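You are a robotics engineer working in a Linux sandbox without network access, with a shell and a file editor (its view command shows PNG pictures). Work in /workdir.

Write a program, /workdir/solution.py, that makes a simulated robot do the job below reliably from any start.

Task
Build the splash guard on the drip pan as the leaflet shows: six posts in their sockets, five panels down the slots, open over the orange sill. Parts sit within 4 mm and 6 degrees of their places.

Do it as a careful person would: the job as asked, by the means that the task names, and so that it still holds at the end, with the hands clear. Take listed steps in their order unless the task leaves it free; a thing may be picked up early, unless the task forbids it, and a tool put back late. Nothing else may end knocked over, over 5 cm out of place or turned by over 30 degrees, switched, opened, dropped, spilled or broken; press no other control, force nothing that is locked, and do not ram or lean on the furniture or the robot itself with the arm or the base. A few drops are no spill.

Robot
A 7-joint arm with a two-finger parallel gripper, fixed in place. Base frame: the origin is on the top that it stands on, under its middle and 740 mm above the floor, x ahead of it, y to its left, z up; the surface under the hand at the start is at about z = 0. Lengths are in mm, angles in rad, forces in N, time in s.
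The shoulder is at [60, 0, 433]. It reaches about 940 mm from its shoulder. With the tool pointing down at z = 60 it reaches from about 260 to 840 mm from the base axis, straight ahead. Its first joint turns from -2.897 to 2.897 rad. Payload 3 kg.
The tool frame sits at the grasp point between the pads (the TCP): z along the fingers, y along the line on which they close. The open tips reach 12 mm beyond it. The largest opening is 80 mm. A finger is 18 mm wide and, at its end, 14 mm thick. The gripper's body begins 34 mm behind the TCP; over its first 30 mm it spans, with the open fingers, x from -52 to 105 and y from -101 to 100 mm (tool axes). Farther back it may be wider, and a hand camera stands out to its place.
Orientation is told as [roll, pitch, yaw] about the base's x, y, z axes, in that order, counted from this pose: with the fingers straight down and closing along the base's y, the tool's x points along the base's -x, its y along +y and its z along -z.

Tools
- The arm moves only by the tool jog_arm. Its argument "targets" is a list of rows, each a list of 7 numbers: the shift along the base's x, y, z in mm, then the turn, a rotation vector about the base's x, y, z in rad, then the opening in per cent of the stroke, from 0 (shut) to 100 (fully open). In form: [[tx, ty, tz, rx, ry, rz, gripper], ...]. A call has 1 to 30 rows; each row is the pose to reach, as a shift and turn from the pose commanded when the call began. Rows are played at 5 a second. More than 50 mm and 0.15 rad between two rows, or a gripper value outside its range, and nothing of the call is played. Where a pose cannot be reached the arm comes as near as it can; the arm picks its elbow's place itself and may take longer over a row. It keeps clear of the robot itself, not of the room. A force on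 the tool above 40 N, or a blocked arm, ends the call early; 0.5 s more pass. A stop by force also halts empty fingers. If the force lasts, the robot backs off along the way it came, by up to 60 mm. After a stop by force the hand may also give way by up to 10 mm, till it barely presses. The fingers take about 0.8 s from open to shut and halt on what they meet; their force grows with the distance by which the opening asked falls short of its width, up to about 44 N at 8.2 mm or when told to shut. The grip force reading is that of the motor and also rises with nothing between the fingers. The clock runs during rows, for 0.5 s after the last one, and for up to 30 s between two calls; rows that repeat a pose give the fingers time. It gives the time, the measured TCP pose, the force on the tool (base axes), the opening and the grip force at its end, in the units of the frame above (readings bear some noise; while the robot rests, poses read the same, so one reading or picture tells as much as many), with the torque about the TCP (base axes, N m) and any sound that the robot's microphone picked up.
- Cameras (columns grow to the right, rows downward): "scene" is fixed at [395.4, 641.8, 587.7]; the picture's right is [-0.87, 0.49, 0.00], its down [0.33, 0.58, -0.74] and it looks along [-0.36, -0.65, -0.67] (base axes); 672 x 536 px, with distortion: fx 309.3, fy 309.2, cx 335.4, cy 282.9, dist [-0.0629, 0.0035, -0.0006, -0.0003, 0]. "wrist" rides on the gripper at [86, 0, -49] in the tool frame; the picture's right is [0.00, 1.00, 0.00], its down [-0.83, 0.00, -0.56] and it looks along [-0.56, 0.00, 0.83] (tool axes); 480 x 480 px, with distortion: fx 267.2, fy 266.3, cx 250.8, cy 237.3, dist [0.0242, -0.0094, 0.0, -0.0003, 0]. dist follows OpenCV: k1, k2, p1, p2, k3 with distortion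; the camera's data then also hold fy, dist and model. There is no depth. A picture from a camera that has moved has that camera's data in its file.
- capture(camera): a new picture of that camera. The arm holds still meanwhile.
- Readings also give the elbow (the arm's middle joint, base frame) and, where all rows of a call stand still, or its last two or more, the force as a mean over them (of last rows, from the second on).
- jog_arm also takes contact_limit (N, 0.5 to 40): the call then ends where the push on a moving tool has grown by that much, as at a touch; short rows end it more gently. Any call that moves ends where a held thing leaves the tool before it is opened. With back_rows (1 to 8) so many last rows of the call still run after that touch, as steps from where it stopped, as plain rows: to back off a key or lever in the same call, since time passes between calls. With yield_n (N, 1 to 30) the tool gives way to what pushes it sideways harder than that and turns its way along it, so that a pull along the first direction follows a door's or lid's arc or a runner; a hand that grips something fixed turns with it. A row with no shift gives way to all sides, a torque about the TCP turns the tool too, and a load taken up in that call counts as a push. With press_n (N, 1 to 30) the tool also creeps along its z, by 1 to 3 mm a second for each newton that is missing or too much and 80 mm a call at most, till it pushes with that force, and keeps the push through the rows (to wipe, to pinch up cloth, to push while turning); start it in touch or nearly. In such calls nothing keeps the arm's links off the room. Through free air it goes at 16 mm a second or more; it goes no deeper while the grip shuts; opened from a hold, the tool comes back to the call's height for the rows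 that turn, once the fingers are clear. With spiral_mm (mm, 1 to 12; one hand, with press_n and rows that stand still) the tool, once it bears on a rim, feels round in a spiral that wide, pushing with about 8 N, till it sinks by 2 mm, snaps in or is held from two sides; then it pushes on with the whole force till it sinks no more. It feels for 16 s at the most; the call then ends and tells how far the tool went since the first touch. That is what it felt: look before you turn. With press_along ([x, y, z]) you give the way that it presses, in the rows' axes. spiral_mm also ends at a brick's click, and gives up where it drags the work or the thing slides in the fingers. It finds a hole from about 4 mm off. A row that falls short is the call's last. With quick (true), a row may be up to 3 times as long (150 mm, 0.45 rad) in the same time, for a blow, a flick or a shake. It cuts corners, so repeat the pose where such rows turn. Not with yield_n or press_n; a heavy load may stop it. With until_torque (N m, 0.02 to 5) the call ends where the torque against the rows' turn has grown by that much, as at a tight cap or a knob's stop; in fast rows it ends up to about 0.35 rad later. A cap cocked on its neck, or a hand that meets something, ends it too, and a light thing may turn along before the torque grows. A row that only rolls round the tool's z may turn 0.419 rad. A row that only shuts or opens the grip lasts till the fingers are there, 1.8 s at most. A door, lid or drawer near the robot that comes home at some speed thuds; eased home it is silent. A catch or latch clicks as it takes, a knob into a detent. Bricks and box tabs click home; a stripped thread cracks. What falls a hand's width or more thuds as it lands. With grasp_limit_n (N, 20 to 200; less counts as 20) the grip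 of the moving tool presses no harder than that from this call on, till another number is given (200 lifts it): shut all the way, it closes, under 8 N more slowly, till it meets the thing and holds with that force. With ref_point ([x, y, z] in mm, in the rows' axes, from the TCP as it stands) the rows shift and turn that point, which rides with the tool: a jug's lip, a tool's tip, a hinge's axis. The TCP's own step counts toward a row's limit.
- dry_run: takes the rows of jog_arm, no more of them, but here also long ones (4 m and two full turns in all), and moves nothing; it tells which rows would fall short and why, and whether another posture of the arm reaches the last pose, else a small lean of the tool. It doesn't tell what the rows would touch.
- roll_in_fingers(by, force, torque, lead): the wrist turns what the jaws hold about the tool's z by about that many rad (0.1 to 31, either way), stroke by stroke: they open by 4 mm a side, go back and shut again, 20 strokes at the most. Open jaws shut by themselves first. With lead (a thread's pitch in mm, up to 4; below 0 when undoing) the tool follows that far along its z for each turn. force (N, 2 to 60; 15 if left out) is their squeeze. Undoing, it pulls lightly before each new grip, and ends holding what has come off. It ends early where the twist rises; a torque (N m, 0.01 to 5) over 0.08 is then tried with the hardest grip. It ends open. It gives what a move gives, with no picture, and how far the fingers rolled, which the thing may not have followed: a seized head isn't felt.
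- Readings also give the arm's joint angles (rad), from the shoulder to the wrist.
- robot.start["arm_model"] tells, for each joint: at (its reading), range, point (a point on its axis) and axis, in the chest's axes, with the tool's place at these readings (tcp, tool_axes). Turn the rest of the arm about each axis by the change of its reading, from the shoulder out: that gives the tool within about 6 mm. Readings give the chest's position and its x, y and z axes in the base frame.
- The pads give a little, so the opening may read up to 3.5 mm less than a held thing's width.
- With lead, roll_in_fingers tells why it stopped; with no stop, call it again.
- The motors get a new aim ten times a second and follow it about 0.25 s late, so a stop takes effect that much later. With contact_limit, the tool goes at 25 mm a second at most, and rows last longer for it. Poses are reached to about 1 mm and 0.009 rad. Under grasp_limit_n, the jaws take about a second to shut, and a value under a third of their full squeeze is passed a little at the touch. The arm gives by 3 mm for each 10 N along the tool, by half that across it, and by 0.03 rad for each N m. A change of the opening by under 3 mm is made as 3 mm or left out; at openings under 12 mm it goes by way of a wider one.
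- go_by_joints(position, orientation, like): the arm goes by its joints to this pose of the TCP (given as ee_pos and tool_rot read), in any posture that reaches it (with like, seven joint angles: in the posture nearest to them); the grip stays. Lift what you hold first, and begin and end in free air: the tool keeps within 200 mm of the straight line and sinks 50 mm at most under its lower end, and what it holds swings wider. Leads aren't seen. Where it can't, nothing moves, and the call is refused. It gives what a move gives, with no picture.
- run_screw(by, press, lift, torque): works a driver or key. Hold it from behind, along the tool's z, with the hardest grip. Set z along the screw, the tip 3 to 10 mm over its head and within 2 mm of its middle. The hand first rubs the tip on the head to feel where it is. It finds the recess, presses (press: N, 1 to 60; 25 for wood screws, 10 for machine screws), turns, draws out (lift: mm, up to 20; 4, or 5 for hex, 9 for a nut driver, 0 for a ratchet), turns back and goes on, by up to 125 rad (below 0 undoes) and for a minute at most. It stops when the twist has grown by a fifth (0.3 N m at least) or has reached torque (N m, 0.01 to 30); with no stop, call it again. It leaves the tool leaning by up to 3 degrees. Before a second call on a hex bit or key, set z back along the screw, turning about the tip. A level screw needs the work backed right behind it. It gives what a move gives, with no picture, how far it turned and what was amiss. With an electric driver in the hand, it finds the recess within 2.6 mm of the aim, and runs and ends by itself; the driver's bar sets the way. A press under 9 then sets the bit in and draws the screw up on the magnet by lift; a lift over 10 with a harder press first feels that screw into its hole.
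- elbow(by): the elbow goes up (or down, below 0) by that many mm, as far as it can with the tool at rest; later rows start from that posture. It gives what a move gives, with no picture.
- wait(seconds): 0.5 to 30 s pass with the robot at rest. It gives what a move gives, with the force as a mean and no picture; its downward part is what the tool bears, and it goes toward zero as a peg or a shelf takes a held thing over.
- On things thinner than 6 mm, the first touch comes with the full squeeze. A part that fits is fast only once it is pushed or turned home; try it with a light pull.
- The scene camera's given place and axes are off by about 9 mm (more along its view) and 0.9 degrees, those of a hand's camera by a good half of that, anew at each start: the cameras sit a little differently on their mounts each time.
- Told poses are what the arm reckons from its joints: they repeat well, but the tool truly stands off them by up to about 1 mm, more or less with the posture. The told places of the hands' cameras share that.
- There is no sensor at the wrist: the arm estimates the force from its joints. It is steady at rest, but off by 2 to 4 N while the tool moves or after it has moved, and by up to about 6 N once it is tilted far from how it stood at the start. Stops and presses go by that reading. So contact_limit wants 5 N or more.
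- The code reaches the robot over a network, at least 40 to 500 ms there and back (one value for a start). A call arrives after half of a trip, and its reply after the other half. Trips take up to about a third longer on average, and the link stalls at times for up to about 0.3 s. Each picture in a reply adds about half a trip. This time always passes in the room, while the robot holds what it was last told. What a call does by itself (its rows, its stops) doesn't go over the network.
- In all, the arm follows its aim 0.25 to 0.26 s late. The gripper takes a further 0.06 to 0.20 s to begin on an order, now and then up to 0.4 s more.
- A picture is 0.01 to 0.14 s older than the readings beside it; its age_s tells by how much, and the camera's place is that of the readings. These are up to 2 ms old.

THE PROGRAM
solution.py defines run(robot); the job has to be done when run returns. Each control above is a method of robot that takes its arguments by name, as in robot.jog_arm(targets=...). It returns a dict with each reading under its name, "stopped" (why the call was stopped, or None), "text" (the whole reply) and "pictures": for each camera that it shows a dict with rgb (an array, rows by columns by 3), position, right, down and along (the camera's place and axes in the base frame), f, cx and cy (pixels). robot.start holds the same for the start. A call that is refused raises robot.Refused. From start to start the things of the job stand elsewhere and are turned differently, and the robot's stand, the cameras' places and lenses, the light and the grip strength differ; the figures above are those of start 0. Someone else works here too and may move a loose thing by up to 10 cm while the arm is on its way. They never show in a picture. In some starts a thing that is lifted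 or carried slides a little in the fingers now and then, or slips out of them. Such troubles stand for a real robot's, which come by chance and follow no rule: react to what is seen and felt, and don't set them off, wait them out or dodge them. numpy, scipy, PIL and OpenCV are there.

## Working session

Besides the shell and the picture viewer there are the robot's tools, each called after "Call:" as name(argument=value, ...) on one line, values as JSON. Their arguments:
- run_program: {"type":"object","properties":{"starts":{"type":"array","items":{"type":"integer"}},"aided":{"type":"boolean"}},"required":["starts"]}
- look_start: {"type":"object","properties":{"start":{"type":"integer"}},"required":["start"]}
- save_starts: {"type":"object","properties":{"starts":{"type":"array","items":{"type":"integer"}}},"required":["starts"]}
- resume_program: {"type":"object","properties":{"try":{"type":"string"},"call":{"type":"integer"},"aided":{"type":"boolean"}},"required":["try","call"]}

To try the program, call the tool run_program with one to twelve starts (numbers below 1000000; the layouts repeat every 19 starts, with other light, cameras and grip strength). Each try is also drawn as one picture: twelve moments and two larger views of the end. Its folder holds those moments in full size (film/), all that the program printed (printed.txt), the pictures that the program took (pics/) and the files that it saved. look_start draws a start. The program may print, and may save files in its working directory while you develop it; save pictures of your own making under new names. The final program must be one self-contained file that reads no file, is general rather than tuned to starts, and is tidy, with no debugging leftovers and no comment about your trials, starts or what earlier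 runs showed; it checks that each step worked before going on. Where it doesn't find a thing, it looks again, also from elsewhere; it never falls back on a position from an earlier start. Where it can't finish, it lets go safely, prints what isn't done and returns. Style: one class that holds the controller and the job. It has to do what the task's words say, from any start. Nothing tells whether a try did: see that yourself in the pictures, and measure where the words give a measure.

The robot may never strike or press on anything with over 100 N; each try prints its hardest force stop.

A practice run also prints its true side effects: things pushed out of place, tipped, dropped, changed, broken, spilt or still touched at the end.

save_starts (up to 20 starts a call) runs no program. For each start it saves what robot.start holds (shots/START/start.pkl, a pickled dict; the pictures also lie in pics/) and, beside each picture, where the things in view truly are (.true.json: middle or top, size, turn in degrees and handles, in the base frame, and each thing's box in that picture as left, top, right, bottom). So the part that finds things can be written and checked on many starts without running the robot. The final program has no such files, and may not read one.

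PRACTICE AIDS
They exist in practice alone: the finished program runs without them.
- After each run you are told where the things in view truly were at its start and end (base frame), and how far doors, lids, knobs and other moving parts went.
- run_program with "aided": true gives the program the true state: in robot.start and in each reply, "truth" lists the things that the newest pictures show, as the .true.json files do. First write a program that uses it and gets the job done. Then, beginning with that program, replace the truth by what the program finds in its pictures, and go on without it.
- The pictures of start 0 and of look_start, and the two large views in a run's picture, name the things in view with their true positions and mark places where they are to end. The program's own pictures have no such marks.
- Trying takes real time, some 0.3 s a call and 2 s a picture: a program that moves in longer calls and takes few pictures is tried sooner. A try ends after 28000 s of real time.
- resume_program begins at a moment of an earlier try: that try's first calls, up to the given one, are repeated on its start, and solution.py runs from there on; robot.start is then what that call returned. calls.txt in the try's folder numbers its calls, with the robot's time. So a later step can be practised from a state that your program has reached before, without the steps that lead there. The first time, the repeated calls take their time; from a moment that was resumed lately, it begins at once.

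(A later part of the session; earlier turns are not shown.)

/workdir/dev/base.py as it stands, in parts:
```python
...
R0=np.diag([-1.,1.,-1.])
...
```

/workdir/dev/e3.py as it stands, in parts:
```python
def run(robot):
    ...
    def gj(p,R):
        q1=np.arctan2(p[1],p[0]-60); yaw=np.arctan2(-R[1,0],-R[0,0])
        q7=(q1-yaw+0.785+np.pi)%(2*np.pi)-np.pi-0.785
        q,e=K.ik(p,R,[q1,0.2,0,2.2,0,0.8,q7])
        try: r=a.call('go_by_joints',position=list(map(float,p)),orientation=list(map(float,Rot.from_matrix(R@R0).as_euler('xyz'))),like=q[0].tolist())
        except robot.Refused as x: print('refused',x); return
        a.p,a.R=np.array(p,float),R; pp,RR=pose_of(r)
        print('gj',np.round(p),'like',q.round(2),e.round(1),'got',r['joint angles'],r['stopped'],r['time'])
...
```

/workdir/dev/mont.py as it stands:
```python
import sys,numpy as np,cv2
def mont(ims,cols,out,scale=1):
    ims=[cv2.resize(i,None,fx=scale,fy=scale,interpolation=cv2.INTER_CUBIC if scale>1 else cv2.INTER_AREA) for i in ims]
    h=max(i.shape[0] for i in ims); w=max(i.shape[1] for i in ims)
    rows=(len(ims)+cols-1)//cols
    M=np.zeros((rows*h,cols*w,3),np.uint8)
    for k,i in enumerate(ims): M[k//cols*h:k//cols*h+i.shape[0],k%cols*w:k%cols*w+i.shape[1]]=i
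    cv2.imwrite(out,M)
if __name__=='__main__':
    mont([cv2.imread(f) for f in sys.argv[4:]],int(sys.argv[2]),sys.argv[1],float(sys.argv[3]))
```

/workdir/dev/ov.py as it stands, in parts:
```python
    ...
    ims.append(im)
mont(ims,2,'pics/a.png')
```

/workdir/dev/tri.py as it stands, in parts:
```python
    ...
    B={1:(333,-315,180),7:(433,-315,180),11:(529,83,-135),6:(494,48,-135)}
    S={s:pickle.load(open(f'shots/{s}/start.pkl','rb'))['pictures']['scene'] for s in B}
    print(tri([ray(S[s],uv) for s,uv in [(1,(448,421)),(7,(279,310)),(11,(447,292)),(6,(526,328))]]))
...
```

```bash
cd /workdir
cat > dev/cam.py <<'EOF'
import numpy as np, cv2, pickle, json
from scipy.spatial.transform import Rotation as Rot
from scipy import ndimage as ndi
from scipy.optimize import least_squares
class View:
    def __init__(s,pic,fix=np.zeros(6)):
        s.pic=pic; s.rgb=pic['rgb'].astype(np.float32); s.h,s.w=s.rgb.shape[:2]
        s.R0=Rot.from_matrix(np.c_[pic['right'],pic['down'],pic['along']]).as_matrix(); s.c0=np.array(pic['position'],float)
        s.K=np.array([[pic['f'],0,pic['cx']],[0,pic['fy'],pic['cy']],[0,0,1]]); s.dist=np.array(pic['dist'],float)
        s.gray=s.rgb.mean(2); s.set(fix)
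    def set(s,fix):
        s.c=s.c0+s.R0@fix[:3]; s.R=s.R0@Rot.from_rotvec(fix[3:6]).as_matrix(); return s
    def project(s,P):
        Q=(np.asarray(P,float)-s.c)@s.R; z=np.maximum(Q[...,2],1e-3); x=Q[...,0]/z; y=Q[...,1]/z
        r2=np.minimum(x*x+y*y,3); k1,k2,p1,p2,k3=s.dist; d=1+r2*(k1+r2*(k2+r2*k3))
        return np.stack([s.K[0,2]+s.K[0,0]*(x*d+2*p1*x*y+p2*(r2+2*x*x)),s.K[1,2]+s.K[1,1]*(y*d+p1*(r2+2*y*y)+2*p2*x*y)],-1)
    def ray(s,uv):
        xy=cv2.undistortPoints(np.asarray(uv,float).reshape(-1,1,2),s.K,s.dist)[:,0]
        return np.c_[xy,np.ones(len(xy))]@s.R.T
    def onplane(s,uv,z):
        d=s.ray(uv); return s.c+d*((z-s.c[2])/d[:,2:])
    def sample(s,img,uv):
        return ndi.map_coordinates(img,[uv[...,1],uv[...,0]],order=1,mode='nearest')
    def ortho(s,img,c,half,res,z):
        g=np.arange(-half,half+1e-6,res); X,Y=np.meshgrid(c[0]+g,c[1]+g)
        uv=s.project(np.stack([X,Y,np.full_like(X,z)],-1)).astype(np.float32)
        return cv2.remap(img,uv[...,0],uv[...,1],cv2.INTER_LINEAR)
def edges(v,img,P,N,reach):
    uv=v.project(P); T=np.cross(N,[0,0,1.]); t=v.project(P+T*.1)-uv; n=np.c_[t[:,1],-t[:,0]]; n/=np.linalg.norm(n,axis=1)[:,None]
    n*=np.sign(((v.project(P+N*.1)-uv)*n).sum(1))[:,None]
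    o=np.arange(-reach,reach+.01,.25); pr=v.sample(img,uv[:,None]+o[None,:,None]*n[:,None])
    g=-ndi.gaussian_filter1d(pr,3,axis=1,order=1,mode='nearest')*4; k=np.clip(g.argmax(1),1,len(o)-2); i=np.arange(len(k))
    a,b,c=g[i,k-1],g[i,k],g[i,k+1]; d=o[k]+.25*np.clip(.5*(a-c)/np.minimum(a-2*b+c,-1e-6),-1,1)
    q=uv+d[:,None]*n; ok=(b>3)&(q.min(1)>3)&(q[:,0]<v.w-4)&(q[:,1]<v.h-4)&(np.abs(d)<reach-.5)
    return q,n,ok
EOF
cat > dev/ba0.py <<'EOF'
import sys; sys.path.insert(0,'dev')
from cam import *; from base import Rz; from mont import mont
def go(run,idx,pan):
    L=pickle.load(open(f'runs/{run}/log.pkl','rb')); V=[View(L[i][1]['pictures']['wrist']) for i in idx]
    a=np.linspace(0,2*np.pi,36,endpoint=False); N=np.tile(np.c_[np.cos(a),np.sin(a),0*a],(6,1)); k=np.repeat(np.arange(6),36)
    def pts(x):
        an=x[9]+k*np.pi/3; return x[6:9]+x[10]*np.c_[np.cos(an),np.sin(an),0*an]+x[11]*N
    x=np.r_[np.zeros(6),pan[0],pan[1],36,np.radians(pan[2]),132,14]
    # coarse: disc blobs
    obs=[]
    for v in V:
        for j in range(6):
            an=x[9]+j*np.pi/3; c=x[6:9]+132*np.array([np.cos(an),np.sin(an),0]); uv=v.project(c)
            if uv.min()<12 or uv[0]>468 or uv[1]>335: continue
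            O=v.ortho(v.gray,c,34,.5,36); g=np.arange(-17,17.1,.5); r=np.hypot(*np.meshgrid(g,g)); T=((r<14)&(r>6)).astype(np.float32)
            M=cv2.matchTemplate(O,T,cv2.TM_CCOEFF_NORMED); _,m,_,l=cv2.minMaxLoc(M)
            if m>.55: obs.append((v,j,v.project(c+[l[0]*.5-17,l[1]*.5-17,0])))
    def f(x):
        return np.concatenate([v.set(x).project(x[6:9]+x[10]*np.array([np.cos(x[9]+j*np.pi/3),np.sin(x[9]+j*np.pi/3),0]))-uv for v,j,uv in obs]+[x[:3]/5,x[3:6]/.01,[(x[11]-14)]])
    x=least_squares(f,x,loss='soft_l1').x; print(len(obs),x.round(3))
    for reach in (5,3,2):
        E=[]
        for v in V:
            q,n,ok=edges(v.set(x),v.gray,pts(x),N,reach); ok&=np.isin(k,[j for w,j,_ in obs if w is v]); E.append((q,n,ok))
        f=lambda x: np.concatenate([((v.set(x).project(pts(x))-q)*n).sum(1)[ok] for v,(q,n,ok) in zip(V,E)]+[x[:3]/5,x[3:6]/.01])
        r=least_squares(f,x,loss='soft_l1',f_scale=.3); x=r.x; print(x.round(3),np.degrees(x[9]),np.sqrt(np.mean(r.fun**2)))
    return V,x
np.set_printoptions(suppress=True,linewidth=200)
V,x=go('002_start11',[0,1,3,4,6,7,8],(529,83,-135))
go('006_start7',[4,5],(401,-185,-2))
L=pickle.load(open('runs/002_start11/log.pkl','rb'))
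ims=[]
def grid(im,half,res,step=2):
    for t in np.arange(-half,half+.1,step):
        p=int(round((t+half)/res)); c=(0,0,255) if t==0 else (0,255,0)
        for u in np.arange(-half,half+.1,step): cv2.circle(im,(p,int(round((u+half)/res))),1,c if u else (0,0,255),-1)
    return im
an=x[9]+np.pi; c=x[6:9]+x[10]*np.array([np.cos(an),np.sin(an),0])
v=V[5].set(x); ims.append(grid(np.clip(v.ortho(v.rgb,c,18,.06,x[8])[:,:,::-1]*1.4,0,255).astype(np.uint8).copy(),18,.06))
v=V[6].set(x); ims.append(grid(np.clip(v.ortho(v.rgb,[663.4,288.1],18,.06,111)[:,:,::-1]*2.2,0,255).astype(np.uint8).copy(),18,.06))
mont(ims,2,'pics/a.png')
EOF
python3 dev/ba0.py
```

```text
13 [  0.991  -1.338  12.103   0.007   0.004  -0.002 529.933  85.771  33.293  -2.354 134.954  14.   ]
[  0.881  -2.388  12.296   0.005   0.003  -0.003 529.549  85.344  33.28   -2.355 134.897  13.264] -134.92788075290704 0.28904358654211537
[  0.902  -2.382  12.306   0.005   0.003  -0.003 529.546  85.349  33.274  -2.355 134.895  13.268] -134.92818395059226 0.29028075184094765
[  0.901  -2.384  12.305   0.005   0.003  -0.003 529.544  85.348  33.276  -2.355 134.895  13.268] -134.92826495081317 0.2843479795931422
9 [  -0.002    0.003    0.005   -0.002   -0.001    0.002  400.668 -186.472   34.655   -0.036  134.93    14.   ]
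[  -0.001   -0.002   -0.003   -0.006    0.003    0.001  400.787 -187.76    34.769   -0.034  135.389   13.419] -1.9488885307955173 0.16184570456538783
[  -0.001   -0.002   -0.003   -0.006    0.003    0.001  400.791 -187.783   34.773   -0.034  135.387   13.423] -1.95159679344636 0.16274591739892197
[  -0.001   -0.002   -0.003   -0.006    0.003    0.001  400.794 -187.779   34.771   -0.034  135.389   13.424] -1.9517336725877543 0.15651649695223527
```

View /workdir/pics/a.png

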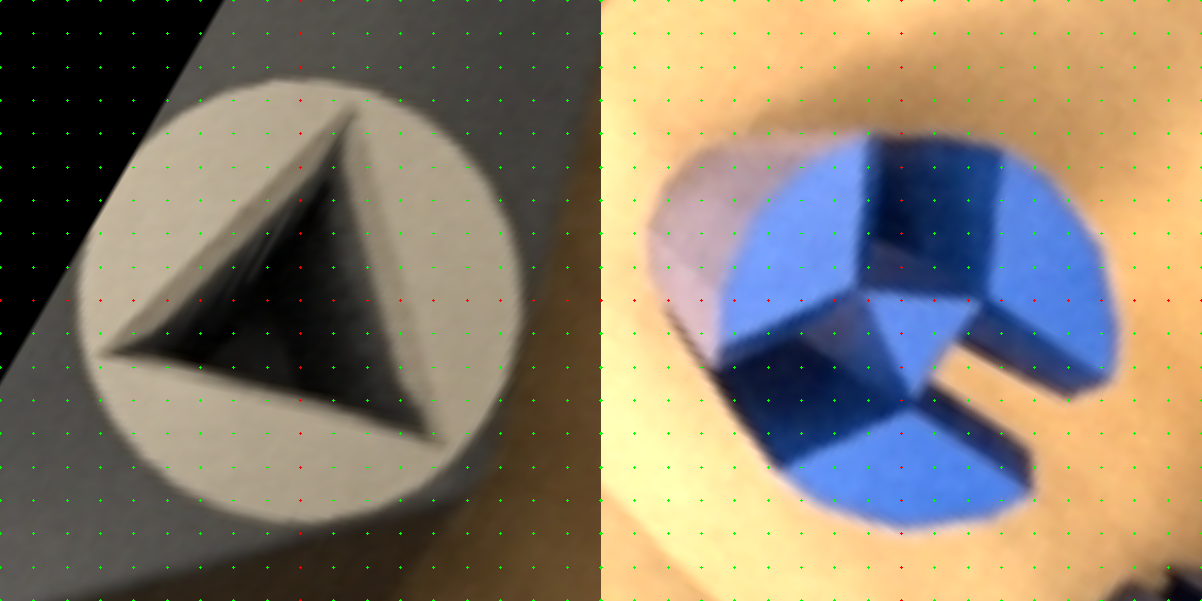

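```bash
cd /workdir
mkdir -p src; cat > src/10_head.py <<'EOF'
"""Builds the splash guard: six posts into the pan's sockets, then five panels down their slots."""
import math
from types import SimpleNamespace as Record

import cv2
import numpy as np
from scipy import ndimage
from scipy.optimize import least_squares
from scipy.spatial.transform import Rotation

# The kit (mm).
BOARD_Z = 8.0
RIM_Z = 34.0
SOCKET_CIRCLE = 135.0
DISC_RADIUS = 13.3
POST_RADIUS = 12.0
POST_BODY = 83.0
POST_FOOT = 19.0
NOTCH_HALF = 3.8
CORE_RADIUS = 2.1
PANEL_LENGTH, PANEL_THICK, PANEL_HEIGHT = 125.0, 3.0, 80.0
HOLDER_TOP_Z = 111.0
RACK_TOP_Z = 88.0

# The workplace, in the frame of the kit's board: x from the holder to the rack, y to the wall.
HOLDER_AT = np.array([-305.0, -5.0, 0.0])
HOLDER_GRID = np.array([(x, y) for x in (-65.0, 0.0, 65.0) for y in (-45.0, 45.0)])
RACK_AT = np.array([300.0, -4.0, 0.0])
SHELF_Y, SHELF_Z, WALL_Y = 12.0, 648.0, 368.0
LEAFLET = np.array([(x, 171 + 140 * t, 265 * t) for x in np.linspace(-225, 225, 31) for t in np.linspace(0, 1, 21)])

# The hand, as boxes in the tool frame (lower and upper corner).
HAND_BOXES = np.array([[(-32, -102, -110), (32, 102, -34)],
                       [(-52, -35, -110), (-32, 35, -34)],
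                       [(32, -35, -110), (105, 35, -34)],
                       [(-48, -48, -290), (48, 48, -110)]], float)
CAMERA_AT = np.array([86.0, 0.0, -49.0])
STROKE = 80.0

UP = np.array([0.0, 0.0, 1.0])
DOWNWARD = np.diag([-1.0, 1.0, -1.0])


# ---------------------------------------------------------------- poses

def turn(vector):
    return Rotation.from_rotvec(vector).as_matrix()


def turn_vector(matrix):
    return Rotation.from_matrix(matrix).as_rotvec()


def pose(position=(0, 0, 0), rotation=None):
    frame = np.eye(4)
    frame[:3, 3] = position
    if rotation is not None:
        frame[:3, :3] = rotation
    return frame


def upright(position, yaw):
    return pose(position, turn(UP * yaw))


def yaw_of(frame):
    return math.atan2(frame[1, 0], frame[0, 0])


def heading(angle):
    angle = np.asarray(angle, float)
    return np.stack([np.cos(angle), np.sin(angle), np.zeros_like(angle)], -1)


def apply(frame, points):
    return np.asarray(points, float) @ frame[:3, :3].T + frame[:3, 3]


def inverse(frame):
    return pose(-frame[:3, :3].T @ frame[:3, 3], frame[:3, :3].T)


def shifted(frame, shift):
    return pose(frame[:3, 3] + shift, frame[:3, :3])


def nudged(frame, change):
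    """The frame after a shift and a turn in its own axes."""
    return frame @ pose(change[:3], turn(change[3:6]))


def gap(a, b):
    """Distance and angle between two frames."""
    return np.linalg.norm(a[:3, 3] - b[:3, 3]), np.linalg.norm(turn_vector(a[:3, :3] @ b[:3, :3].T))


def hand_pose(position, yaw, tilt=0.0):
    """The tool with its camera looking towards yaw; a positive tilt raises the camera."""
    return pose(position, turn(UP * yaw) @ turn([0, tilt, 0]) @ DOWNWARD)


def box_distance(points, boxes):
    """Least distance from the points to the boxes."""
    if not len(points):
        return np.inf
    outside = np.maximum(boxes[:, :1] - points, points - boxes[:, 1:])
    return (np.linalg.norm(np.maximum(outside, 0), axis=2) + np.minimum(outside.max(2), 0)).min()


# ---------------------------------------------------------------- kinematics

def arm_chain(start):
    model = start["arm_model"]
    chest = pose(start["chest position"], np.array(start["chest axes"], float).T)
    axes = np.array(model["axis"]) @ chest[:3, :3].T
    low, high = np.array(model["range"]).T
    tool = pose(model["tcp"], Rotation.from_matrix(np.array(model["tool_axes"]).T).as_matrix())
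    return Record(at=np.array(model["at"]), low=low, high=high, points=apply(chest, model["point"]),
                  axes=axes / np.linalg.norm(axes, axis=1, keepdims=True), tool=chest @ tool)


def forward(chain, joints):
    """Tool frames, joint places and joint axes for rows of joint angles."""
    count = len(joints)
    rotation, shift = np.tile(np.eye(3), (count, 1, 1)), np.zeros((count, 3))
    places, axes = np.empty((count, 7, 3)), np.empty((count, 7, 3))
    for j in range(7):
        places[:, j] = rotation @ chain.points[j] + shift
        axes[:, j] = rotation @ chain.axes[j]
        rotation = rotation @ turn(np.outer(joints[:, j] - chain.at[j], chain.axes[j]))
        shift = places[:, j] - rotation @ chain.points[j]
    tools = np.tile(np.eye(4), (count, 1, 1))
    tools[:, :3, :3] = rotation @ chain.tool[:3, :3]
    tools[:, :3, 3] = rotation @ chain.tool[:3, 3] + shift
    return tools, places, axes


def solve_joints(chain, targets, joints, rounds):
    """Joint angles that reach the targets by least joint motion, and what they miss them by (mm)."""
    lever = 300.0
    for _ in range(rounds):
        tools, places, axes = forward(chain, joints)
        error = np.c_[(targets[..., :3, 3] - tools[:, :3, 3]) / lever,
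                      turn_vector(targets[..., :3, :3] @ tools[:, :3, :3].transpose(0, 2, 1))]
        jacobian = np.concatenate([np.cross(axes, tools[:, None, :3, 3] - places) / lever, axes], 2)
        normal = jacobian.transpose(0, 2, 1) @ jacobian + 1e-3 * np.eye(6)
        step = (jacobian @ np.linalg.solve(normal, error[..., None]))[..., 0]
        step *= np.minimum(1, 0.4 / (np.abs(step).max(1, keepdims=True) + 1e-9))
        joints = np.clip(joints + step, chain.low, chain.high)
    return joints, np.linalg.norm(error, axis=1) * lever


def seed_joints(chain, target):
    """A spread of postures, elbow up or to either side, from which to search for the target."""
    offset = target[:3, 3] - chain.points[0]
    bearing = math.atan2(offset[1], offset[0])
    yaw = math.atan2(-target[1, 0], -target[0, 0])
    seeds = []
    for swing in np.linspace(-1.5, 1.5, 13):
        for lean, wrist in ((0.3, 0.0), (0.8, 0.0), (0.8, 0.9)):
            roll = (bearing - yaw - wrist * swing * 0.6 - chain.low[6] + 0.3) % (2 * np.pi) + chain.low[6] - 0.3
            seeds.append([bearing + swing, lean, -swing, 2.2, wrist * swing, 0.9, roll])
    return np.clip(seeds, chain.low, chain.high)


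def arm_spheres(places, axes):
    """Centres and radii of spheres that cover the elbow, the forearm and the wrist."""
    elbow, wrist, flange = places[:, 3], places[:, 4], places[:, 6]
    along = axes[:, 4]
    top = wrist + along * ((elbow - wrist) * along).sum(1, keepdims=True)
    centres = [elbow + 60 * axes[:, 3], elbow - 60 * axes[:, 3], places[:, 2], top, top + 60 * along,
               top + 130 * along, top + 200 * along, top + 280 * along, wrist, flange - 130 * axes[:, 6]]
    return np.stack(centres, 1), np.array([62, 62, 65, 62, 64, 64, 80, 105, 115, 60.0])


EOF
cat > src/20_vision.py <<'EOF'
# ---------------------------------------------------------------- pictures

def make_view(picture, mount_error, tool=None):
    """A picture with its camera's frame and the colour channels that tell the parts apart."""
    rgb = picture["rgb"].astype(np.float32)
    told = pose(picture["position"],
                Rotation.from_matrix(np.c_[picture["right"], picture["down"], picture["along"]]).as_matrix())
    matrix = np.array([[picture["f"], 0, picture["cx"]], [0, picture.get("fy", picture["f"]), picture["cy"]], [0, 0, 1]])
    red, green, blue = np.moveaxis(rgb, 2, 0)
    return Record(told=told, frame=nudged(told, mount_error), tool=tool, matrix=matrix,
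                  distortion=np.array(picture.get("dist", np.zeros(5)), float), rgb=rgb, gray=rgb.mean(2),
                  blue=blue - 0.75 * red,
                  is_blue=((blue > 1.25 * red + 4) & (blue > 1.15 * green + 2)).astype(np.float32),
                  is_orange=((red > 1.55 * green + 6) & (red > 2.2 * blue) & (red > 60)).astype(np.float32))


def project(view, points):
    local = (np.asarray(points, float) - view.frame[:3, 3]) @ view.frame[:3, :3]
    depth = np.maximum(local[..., 2], 1e-3)
    x, y = local[..., 0] / depth, local[..., 1] / depth
    r2 = np.minimum(x * x + y * y, 3.0)
    k1, k2, p1, p2, k3 = view.distortion
    radial = 1 + r2 * (k1 + r2 * (k2 + r2 * k3))
    u = x * radial + 2 * p1 * x * y + p2 * (r2 + 2 * x * x)
    v = y * radial + p1 * (r2 + 2 * y * y) + 2 * p2 * x * y
    return np.stack([view.matrix[0, 0] * u + view.matrix[0, 2], view.matrix[1, 1] * v + view.matrix[1, 2]], -1)


def rays(view, pixels):
    flat = cv2.undistortPoints(np.asarray(pixels, float).reshape(-1, 1, 2), view.matrix, view.distortion)[:, 0]
    return np.c_[flat, np.ones(len(flat))] @ view.frame[:3, :3].T


def on_plane(view, pixels, height):
    directions = rays(view, pixels)
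    return view.frame[:3, 3] + directions * (height - view.frame[2, 3]) / np.minimum(directions[:, 2:], -1e-3)


def in_picture(view, pixels, border=3):
    size = np.array(view.gray.shape[::-1])
    return ((pixels > border) & (pixels < size - 1 - border)).all(-1)


def sample(image, pixels):
    return ndimage.map_coordinates(image, [pixels[..., 1], pixels[..., 0]], order=1, mode="nearest")


def plan_grid(frame, half_x, half_y, step):
    """Points of the frame's x-y plane, laid out as a picture."""
    x, y = np.meshgrid(np.arange(-half_x, half_x + step / 2, step), np.arange(-half_y, half_y + step / 2, step))
    return apply(frame, np.stack([x, y, np.zeros_like(x)], -1))


def rectify(view, image, grid):
    """The image as it lies on the grid's points, and where it covers them."""
    pixels = project(view, grid).astype(np.float32)
    flat = cv2.remap(image, pixels[..., 0], pixels[..., 1], cv2.INTER_LINEAR, borderMode=cv2.BORDER_REPLICATE)
    return flat, in_picture(view, pixels, 1)


def match(image, template, floor):
    """Normalised correlation at each pixel; the floor keeps flat regions from scoring."""
    template = (template - template.mean()) / template.std()
    mean = cv2.blur(image, template.shape[::-1])
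    variance = np.maximum(cv2.blur(image * image, template.shape[::-1]) - mean * mean, 0)
    return cv2.filter2D(image, -1, (template / template.size).astype(np.float32)) / np.sqrt(variance + floor ** 2)


def peaks(score, spacing, least, most):
    """The best local maxima, as (row, column)."""
    score, found = score.copy(), []
    while len(found) < most and score.max() > least:
        row, column = np.unravel_index(score.argmax(), score.shape)
        found.append((row, column))
        cv2.circle(score, (int(column), int(row)), int(spacing), -1, -1)
    return found


def outline(points, tangents, outwards):
    """Samples of an edge: where it is, how it runs and which way leads from its bright side to its dark side."""
    return np.stack(np.broadcast_arrays(points, tangents, outwards), -2).reshape(-1, 3, 3).astype(float)


def segment(a, b, outward, count):
    a, b = np.asarray(a, float), np.asarray(b, float)
    return outline(a + np.outer((np.arange(count) + 0.5) / count, b - a), (b - a) / np.linalg.norm(b - a), outward)


def arc(radius, angles, height=0.0):
    return outline(radius * heading(angles) + UP * height, heading(np.asarray(angles) + np.pi / 2), heading(angles))


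def moved(frame, edge):
    edge = edge @ frame[:3, :3].T
    edge[:, 0] += frame[:3, 3]
    return edge


def find_edges(view, image, edge, reach, contrast):
    """Where the picture shows each sample of the edge: pixels, normals and which were found."""
    pixels = project(view, edge[:, 0])
    run = project(view, edge[:, 0] + 0.1 * edge[:, 1]) - pixels
    normals = run[:, ::-1] * (1, -1) / (np.linalg.norm(run, axis=1, keepdims=True) + 1e-9)
    side = ((project(view, edge[:, 0] + 0.1 * edge[:, 2]) - pixels) * normals).sum(1, keepdims=True)
    normals = np.where(side < 0, -normals, normals)
    offsets = np.arange(-reach - 1.5, reach + 1.6, 0.25)
    profile = sample(image, pixels[:, None] + offsets[:, None] * normals[:, None])
    drop = -4 * ndimage.gaussian_filter1d(profile, 2.5, axis=1, order=1, mode="nearest")
    best = 6 + (drop * (1 - 0.4 * (offsets / reach) ** 2))[:, 6:-6].argmax(1)
    rows = np.arange(len(edge))
    for _ in range(3):
        best += (drop[rows, best + 1] > drop[rows, best]).astype(int) - (drop[rows, best - 1] > drop[rows, best])
    before, peak, after = drop[rows, best - 1], drop[rows, best], drop[rows, best + 1]
    offset = offsets[best] + 0.25 * np.clip(0.5 * (before - after) / np.minimum(before - 2 * peak + after, -1e-6), -1, 1)
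    pixels = pixels + offset[:, None] * normals
    return pixels, normals, (peak > contrast) & (np.abs(offset) < reach) & in_picture(view, pixels)


def fit_edges(view, image, edge, frame, spread, reaches, contrast=2.0):
    """Moves the frame till its edge lies on the picture's.

    spread tells how far each of its six freedoms is expected to be off. Returns the frame and, for each
    sample of the edge, whether the picture bears it out.
    """
    spread = np.r_[spread, 0.3]
    change = np.zeros(7)
    for reach in reaches:
        pixels, normals, found = find_edges(view, image, moved(nudged(frame, change * spread), edge), reach, contrast)

        def misses(trial):
            seen = project(view, apply(nudged(frame, trial * spread), edge[:, 0]))
            return ((seen - pixels) * normals).sum(1) + trial[6] * spread[6]

        def residuals(trial):
            miss = misses(trial)[found] / 0.5
            scale = max(reach / 2, 1.0)
            return np.r_[np.sign(miss) * scale * np.sqrt(np.log1p((miss / scale) ** 2)), trial]

        change = least_squares(residuals, change, max_nfev=12).x
    return nudged(frame, change * spread), found & (np.abs(misses(change)) < 0.9)


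# ---------------------------------------------------------------- the pan
# Its frame lies in the middle of the rim's plane; socket k is at k * 60 degrees, the sill between sockets 5 and 0.

SOCKETS = [upright(SOCKET_CIRCLE * heading(k * np.pi / 3), k * np.pi / 3) for k in range(6)]
SOCKET_PLACES = np.array([socket[:3, 3] for socket in SOCKETS])
DISC_SAMPLES = 32
DISCS = np.concatenate([moved(socket, arc(DISC_RADIUS, np.arange(DISC_SAMPLES) * 2 * np.pi / DISC_SAMPLES))
                        for socket in SOCKETS])


def disc_scores(view, grid, step):
    """How much each grid point looks like a white disc with a dark hole."""
    flat, covered = rectify(view, np.log(view.gray + 10), grid)
    radius = np.linalg.norm(plan_grid(pose(), 16, 16, step), axis=2)
    template = cv2.GaussianBlur(((radius < DISC_RADIUS) & (radius > 7)).astype(np.float32), (0, 0), 1.5 / step)
    return match(flat, template, 0.12) * covered


def sill_scores(view, frame):
    """For each side of the pan, the share of it that is orange."""
    shares = np.linspace(0.25, 0.75, 9)[:, None, None]
    points = SOCKET_PLACES * (1 - shares) + np.roll(SOCKET_PLACES, 1, 0) * shares + 10 * UP
    pixels = project(view, apply(frame, points))
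    return (sample(cv2.dilate(view.is_orange, np.ones((3, 3))), pixels) * in_picture(view, pixels)).mean(0)


def search_pan(view, centre, half, slack):
    """The pan's rough frame from its sockets and its sill, or None."""
    step = 2.0
    grid = plan_grid(pose((centre[0], centre[1], RIM_Z)), half, half, step)
    score = disc_scores(view, grid, step)
    found = peaks(score, 20 / step, 0.3, 40)
    if len(found) < 3:
        return None
    places, marks = np.array([grid[p] for p in found]), np.array([score[p] for p in found])
    best, best_mark = None, 0.0
    for a in places:
        for b in places[np.abs(np.linalg.norm(places - a, axis=1) - SOCKET_CIRCLE) < slack]:
            yaw = math.atan2(*(b - a)[1::-1]) - 2 * np.pi / 3
            frame = upright((a + b) / 2 - SOCKET_CIRCLE * math.cos(np.pi / 6) * heading(yaw + np.pi / 6), yaw)
            distances = np.linalg.norm(apply(frame, SOCKET_PLACES)[:, None] - places, axis=2)
            near, nearest = distances.min(1) < 1.5 * slack, distances.argmin(1)
            if near.sum() < 3:
                continue
            frame = align(SOCKET_PLACES[near], places[nearest[near]])
            sill = sill_scores(view, frame)
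            mark = marks[nearest[near]].sum() + 2 * sill.max()
            if sill.max() > 0.5 and mark > best_mark:
                best, best_mark = frame @ upright((0, 0, 0), sill.argmax() * np.pi / 3), mark
    return best


def align(model, seen):
    """The upright frame that lays the model's points on those seen."""
    a, b = model - model.mean(0), seen - seen.mean(0)
    yaw = math.atan2((a[:, 0] * b[:, 1] - a[:, 1] * b[:, 0]).sum(), (a[:, :2] * b[:, :2]).sum())
    return upright(seen.mean(0) - turn(UP * yaw) @ model.mean(0), yaw)


def spot_sockets(view, frame, half):
    """The sockets that show near where the frame has them: their numbers and pixels."""
    numbers, pixels = [], []
    for k, socket in enumerate(SOCKETS):
        grid = plan_grid(frame @ socket, half + 16, half + 16, 1.0)
        score = disc_scores(view, grid, 1.0)[16:-16, 16:-16]
        for spot in peaks(score, 1, 0.55, 1):
            pixel = project(view, grid[16:-16, 16:-16][spot])
            if in_picture(view, pixel, 8):
                numbers.append(k)
                pixels.append(pixel)
    return numbers, np.array(pixels).reshape(-1, 2)


def disc_samples(numbers):
    return DISCS.reshape(6, DISC_SAMPLES, 3, 3)[list(numbers)].reshape(-1, 3, 3)


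def fit_mount(views, frame):
    """The hand camera's mounting error and the pan's frame, from views of the sockets."""
    spread = np.array([6, 6, 10, 0.012, 0.012, 0.012, 50, 50, 0.05, 0.004, 0.004, 0.3, 0.3])
    spotted = [spot_sockets(view, frame, 26) for view in views]
    sights = [(view, numbers, pixels) for view, (numbers, pixels) in zip(views, spotted) if len(numbers) >= 2]
    if len(sights) < 3:
        return None

    def place(trial):
        for view in views:
            view.frame = nudged(view.told, trial[:6] * spread[:6])
        return nudged(frame, trial[6:12] * spread[6:12])

    def centre_misses(trial):
        pan = place(trial)
        return np.concatenate([(project(view, apply(pan, SOCKET_PLACES[numbers])) - pixels).ravel()
                               for view, numbers, pixels in sights] + [0.5 * trial])

    change = least_squares(centre_misses, np.zeros(13), loss="soft_l1").x
    for reach in (3.0, 2.0):
        pan = place(change)
        seen = [find_edges(view, view.gray, moved(pan, disc_samples(numbers)), reach, 3.0) for view, numbers, _ in sights]

        def edge_misses(trial):
            pan = place(trial)
            misses = [((project(view, apply(pan, disc_samples(numbers)[:, 0])) - pixels) * normals).sum(1)[found]
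                      for (view, numbers, _), (pixels, normals, found) in zip(sights, seen)]
            return np.r_[np.concatenate(misses) + trial[12] * spread[12], 0.3 * trial]

        result = least_squares(edge_misses, change, loss="soft_l1", f_scale=0.3)
        change = result.x
    if np.percentile(np.abs(result.fun), 80) > 0.7:
        return None
    return change[:6] * spread[:6], place(change)


# ---------------------------------------------------------------- posts
# A post's frame lies in the middle of its top, z up along it, x through one of its three slots.

THIRDS = [upright((0, 0, 0), k * 2 * np.pi / 3) for k in range(3)]


def post_top_outline():
    lip = math.sqrt(POST_RADIUS ** 2 - NOTCH_HALF ** 2)
    first = math.asin(NOTCH_HALF / POST_RADIUS) + 0.12
    third = np.concatenate([arc(POST_RADIUS - 0.1, np.linspace(first, 2 * np.pi / 3 - first, 10)),
                            segment((4, NOTCH_HALF, 0), (lip - 0.7, NOTCH_HALF, 0), (0, -1, 0), 6),
                            segment((4, -NOTCH_HALF, 0), (lip - 0.7, -NOTCH_HALF, 0), (0, 1, 0), 6),
                            segment((CORE_RADIUS, -2, 0), (CORE_RADIUS, 2, 0), (1, 0, 0), 3)])
    return np.concatenate([moved(frame, third) for frame in THIRDS])


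POST_TOP = post_top_outline()


def post_top_template(yaw, step):
    points = plan_grid(upright((0, 0, 0), -yaw), 14, 14, step)
    depth = POST_RADIUS - np.linalg.norm(points, axis=2)
    for frame in THIRDS:
        local = apply(frame, points)
        depth = np.minimum(depth, np.maximum(CORE_RADIUS - local[..., 0], np.abs(local[..., 1]) - NOTCH_HALF))
    return np.clip(0.5 + depth / (1.5 * step), 0, 1)


def spot_post_tops(view, centre, half, most, step=1.0):
    """Frames and marks of the post tops that show at the centre's height around it, best first."""
    grid = plan_grid(pose(centre), half + 14, half + 14, step)
    flat, covered = rectify(view, np.maximum(view.blue, 0), grid)
    yaws = np.arange(20) * np.pi / 30
    scores = np.array([match(flat, post_top_template(yaw, step), 4.0) for yaw in yaws]) * covered
    inner = round(14 / step)
    scores, grid = scores[:, inner:-inner, inner:-inner], grid[inner:-inner, inner:-inner]
    best = scores.max(0)
    return [(upright(grid[spot], yaws[scores[:, spot[0], spot[1]].argmax()]), best[spot])
            for spot in peaks(best, 24 / step, 0.5, most)]


def fit_post_top(view, frame):
    """The top's exact frame at the given height, and the share of its outline that shows."""
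    frame, borne = fit_edges(view, view.blue, POST_TOP, frame, (3, 3, 0.01, 1e-4, 1e-4, 0.2), (3.0, 2.0, 1.5), 1.5)
    return frame, borne.mean()


def search_holder(views, centre, half):
    """The frame of the holder's grid of posts (x either way along it) and the share of them that shows blue."""
    step = 6.0
    grid = plan_grid(pose((centre[0], centre[1], 0)), half, half, step)
    blue, seen = 0.0, 0.5
    for view in views:
        for height in (40, 56, 72, 88, 104):
            flat, covered = rectify(view, cv2.blur(view.is_blue, (3, 3)), grid + height * UP)
            blue, seen = blue + flat * covered, seen + covered
    columns = (blue / seen).astype(np.float32)
    best = (0.0, None)
    for yaw in np.arange(0, np.pi, np.pi / 60):
        offsets = HOLDER_GRID @ turn(UP * yaw)[:2, :2].T / step
        score = np.mean([ndimage.shift(columns, -offset[::-1], order=1) for offset in offsets], 0)
        if score.max() > best[0]:
            best = (score.max(), upright(grid[np.unravel_index(score.argmax(), score.shape)], yaw))
    return best[1], best[0]


EOF
cat > dev/t1.py <<'EOF'
import pickle,json,time
exec(open('src/10_head.py').read()+open('src/20_vision.py').read())
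np.set_printoptions(suppress=True,precision=1,linewidth=200)
for s in range(19):
    d=pickle.load(open(f'shots/{s}/start.pkl','rb')); T=[t for c in ('scene','wrist') for t in json.load(open(f'shots/{s}/pics/000_{c}.true.json'))['things']]
    pan=[t for t in T if 'pan' in t['name'].split()][0]; posts=[t for t in T if 'post' in t['name']]
    V=[make_view(d['pictures'][c],np.zeros(6)) for c in ('scene','wrist')]
    t0=time.time(); out=f'{s:2d} '
    for v in V:
        f=search_pan(v,(450,-50),500,10)
        out+=' none' if f is None else f" {(f[:2,3]-pan['centre'][:2])} {(np.degrees(yaw_of(f))-pan['yaw'])%360:.0f}"
    p0=[t for t in T if 'panel' in t['name']][0]; yaw=np.radians(p0['yaw']); hc=apply(upright([*p0['centre'][:2],0],yaw),[-605,95,0])
    for vs in ([V[0]],V):
        f,m=search_holder(vs,(450,-50),550); out+=f" | {f[:2,3]-hc[:2]} {(np.degrees(yaw_of(f)-yaw)+90)%180-90:.0f} {m:.2f}"
    print(out,f'{time.time()-t0:.1f}s')
EOF
python3 dev/t1.py
```

```text
 0  [9.  3.3] 302 [-3.7  9.3] 300 | [ 2. 16.] 0 0.90 | [8. 4.] 0 0.93 0.6s
 1  [  2.  -11.7] 301 none | [ 0. -2.] 0 0.90 | [ 0. -2.] 0 0.94 0.5s
 2  [-0.7 10. ] 300 [-8.8 -4.7] 301 | [2.  6.4] 0 0.91 | [2.  6.4] 0 0.91 0.5s
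 3  [-7.   0.3] 301 [-4.3 -4. ] 300 | [-10.  10.] 0 0.90 | [-4. -2.] 0 0.94 0.5s
 4  [  1.7 -11. ] 298 none | [  2. -20.] 0 0.90 | [  2. -14.] 0 0.87 0.5s
 5  [ 2. 12.] 299 [-4.5  1.5] 300 | [-6. 10.] 0 0.91 | [-6.  4.] 0 0.94 0.5s
 6  [-15.3   9. ] 299 [-4.8  3.2] 300 | [-20.    2.4] -3 0.90 | [-14.    2.4] 0 0.92 0.5s
 7  [ 4.  21.3] 300 [1.4 1.4] 300 | [ 2. 22.] 0 0.90 | [ 8. -2.] 0 0.76 0.5s
 8  [-1.  12.7] 299 none | [-7.   9.4] 0 0.86 | [-7.   9.4] 0 0.86 0.5s
 9  [ 7.3 11.7] 300 [ 9.3 -6.7] 300 | [17.   9.4] 0 0.75 | [29.  -2.6] 0 0.81 0.5s
10  [3.3 2.3] 299 none | [-2.  4.] -3 0.77 | [-2.  4.] 0 0.78 0.5s
11  [-4. -2.] 300 none | [-1.   3.4] 0 0.85 | [-1.   3.4] 0 0.85 0.5s
12  [ -8.3 -15. ] 299 [-1.8  0.4] 299 | [ -7.  -14.6] 0 0.90 | [ -7.  -14.6] 0 0.90 0.5s
13  [ 9.8 -0.1] 301 [-10.1   1.8] 300 | [5.  9.4] 0 0.91 | [17.  -2.6] 3 0.87 0.5s
14  [ 11.7 -12. ] 299 none | [ 16.  -15.6] 0 0.90 | [10.  -9.6] 0 0.90 0.5s
15  [ 6. -5.] 300 none | [ 5.  -2.6] 0 0.91 | [ 5.  -2.6] 0 0.91 0.5s
16  [ 6.3 -3.7] 298 [0.  0.3] 301 | [ 14. -20.] 0 0.89 | [ 8. -2.] 0 0.91 0.5s
17  [1.3 7.3] 300 none | [-1.   3.4] 0 0.91 | [-1.   3.4] 0 0.95 0.5s
18  [-23.   5.] 300 [-1.7  4.3] 299 | [-31.  15.] 0 0.91 | [-25.   3.] 0 0.88 0.5s
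```

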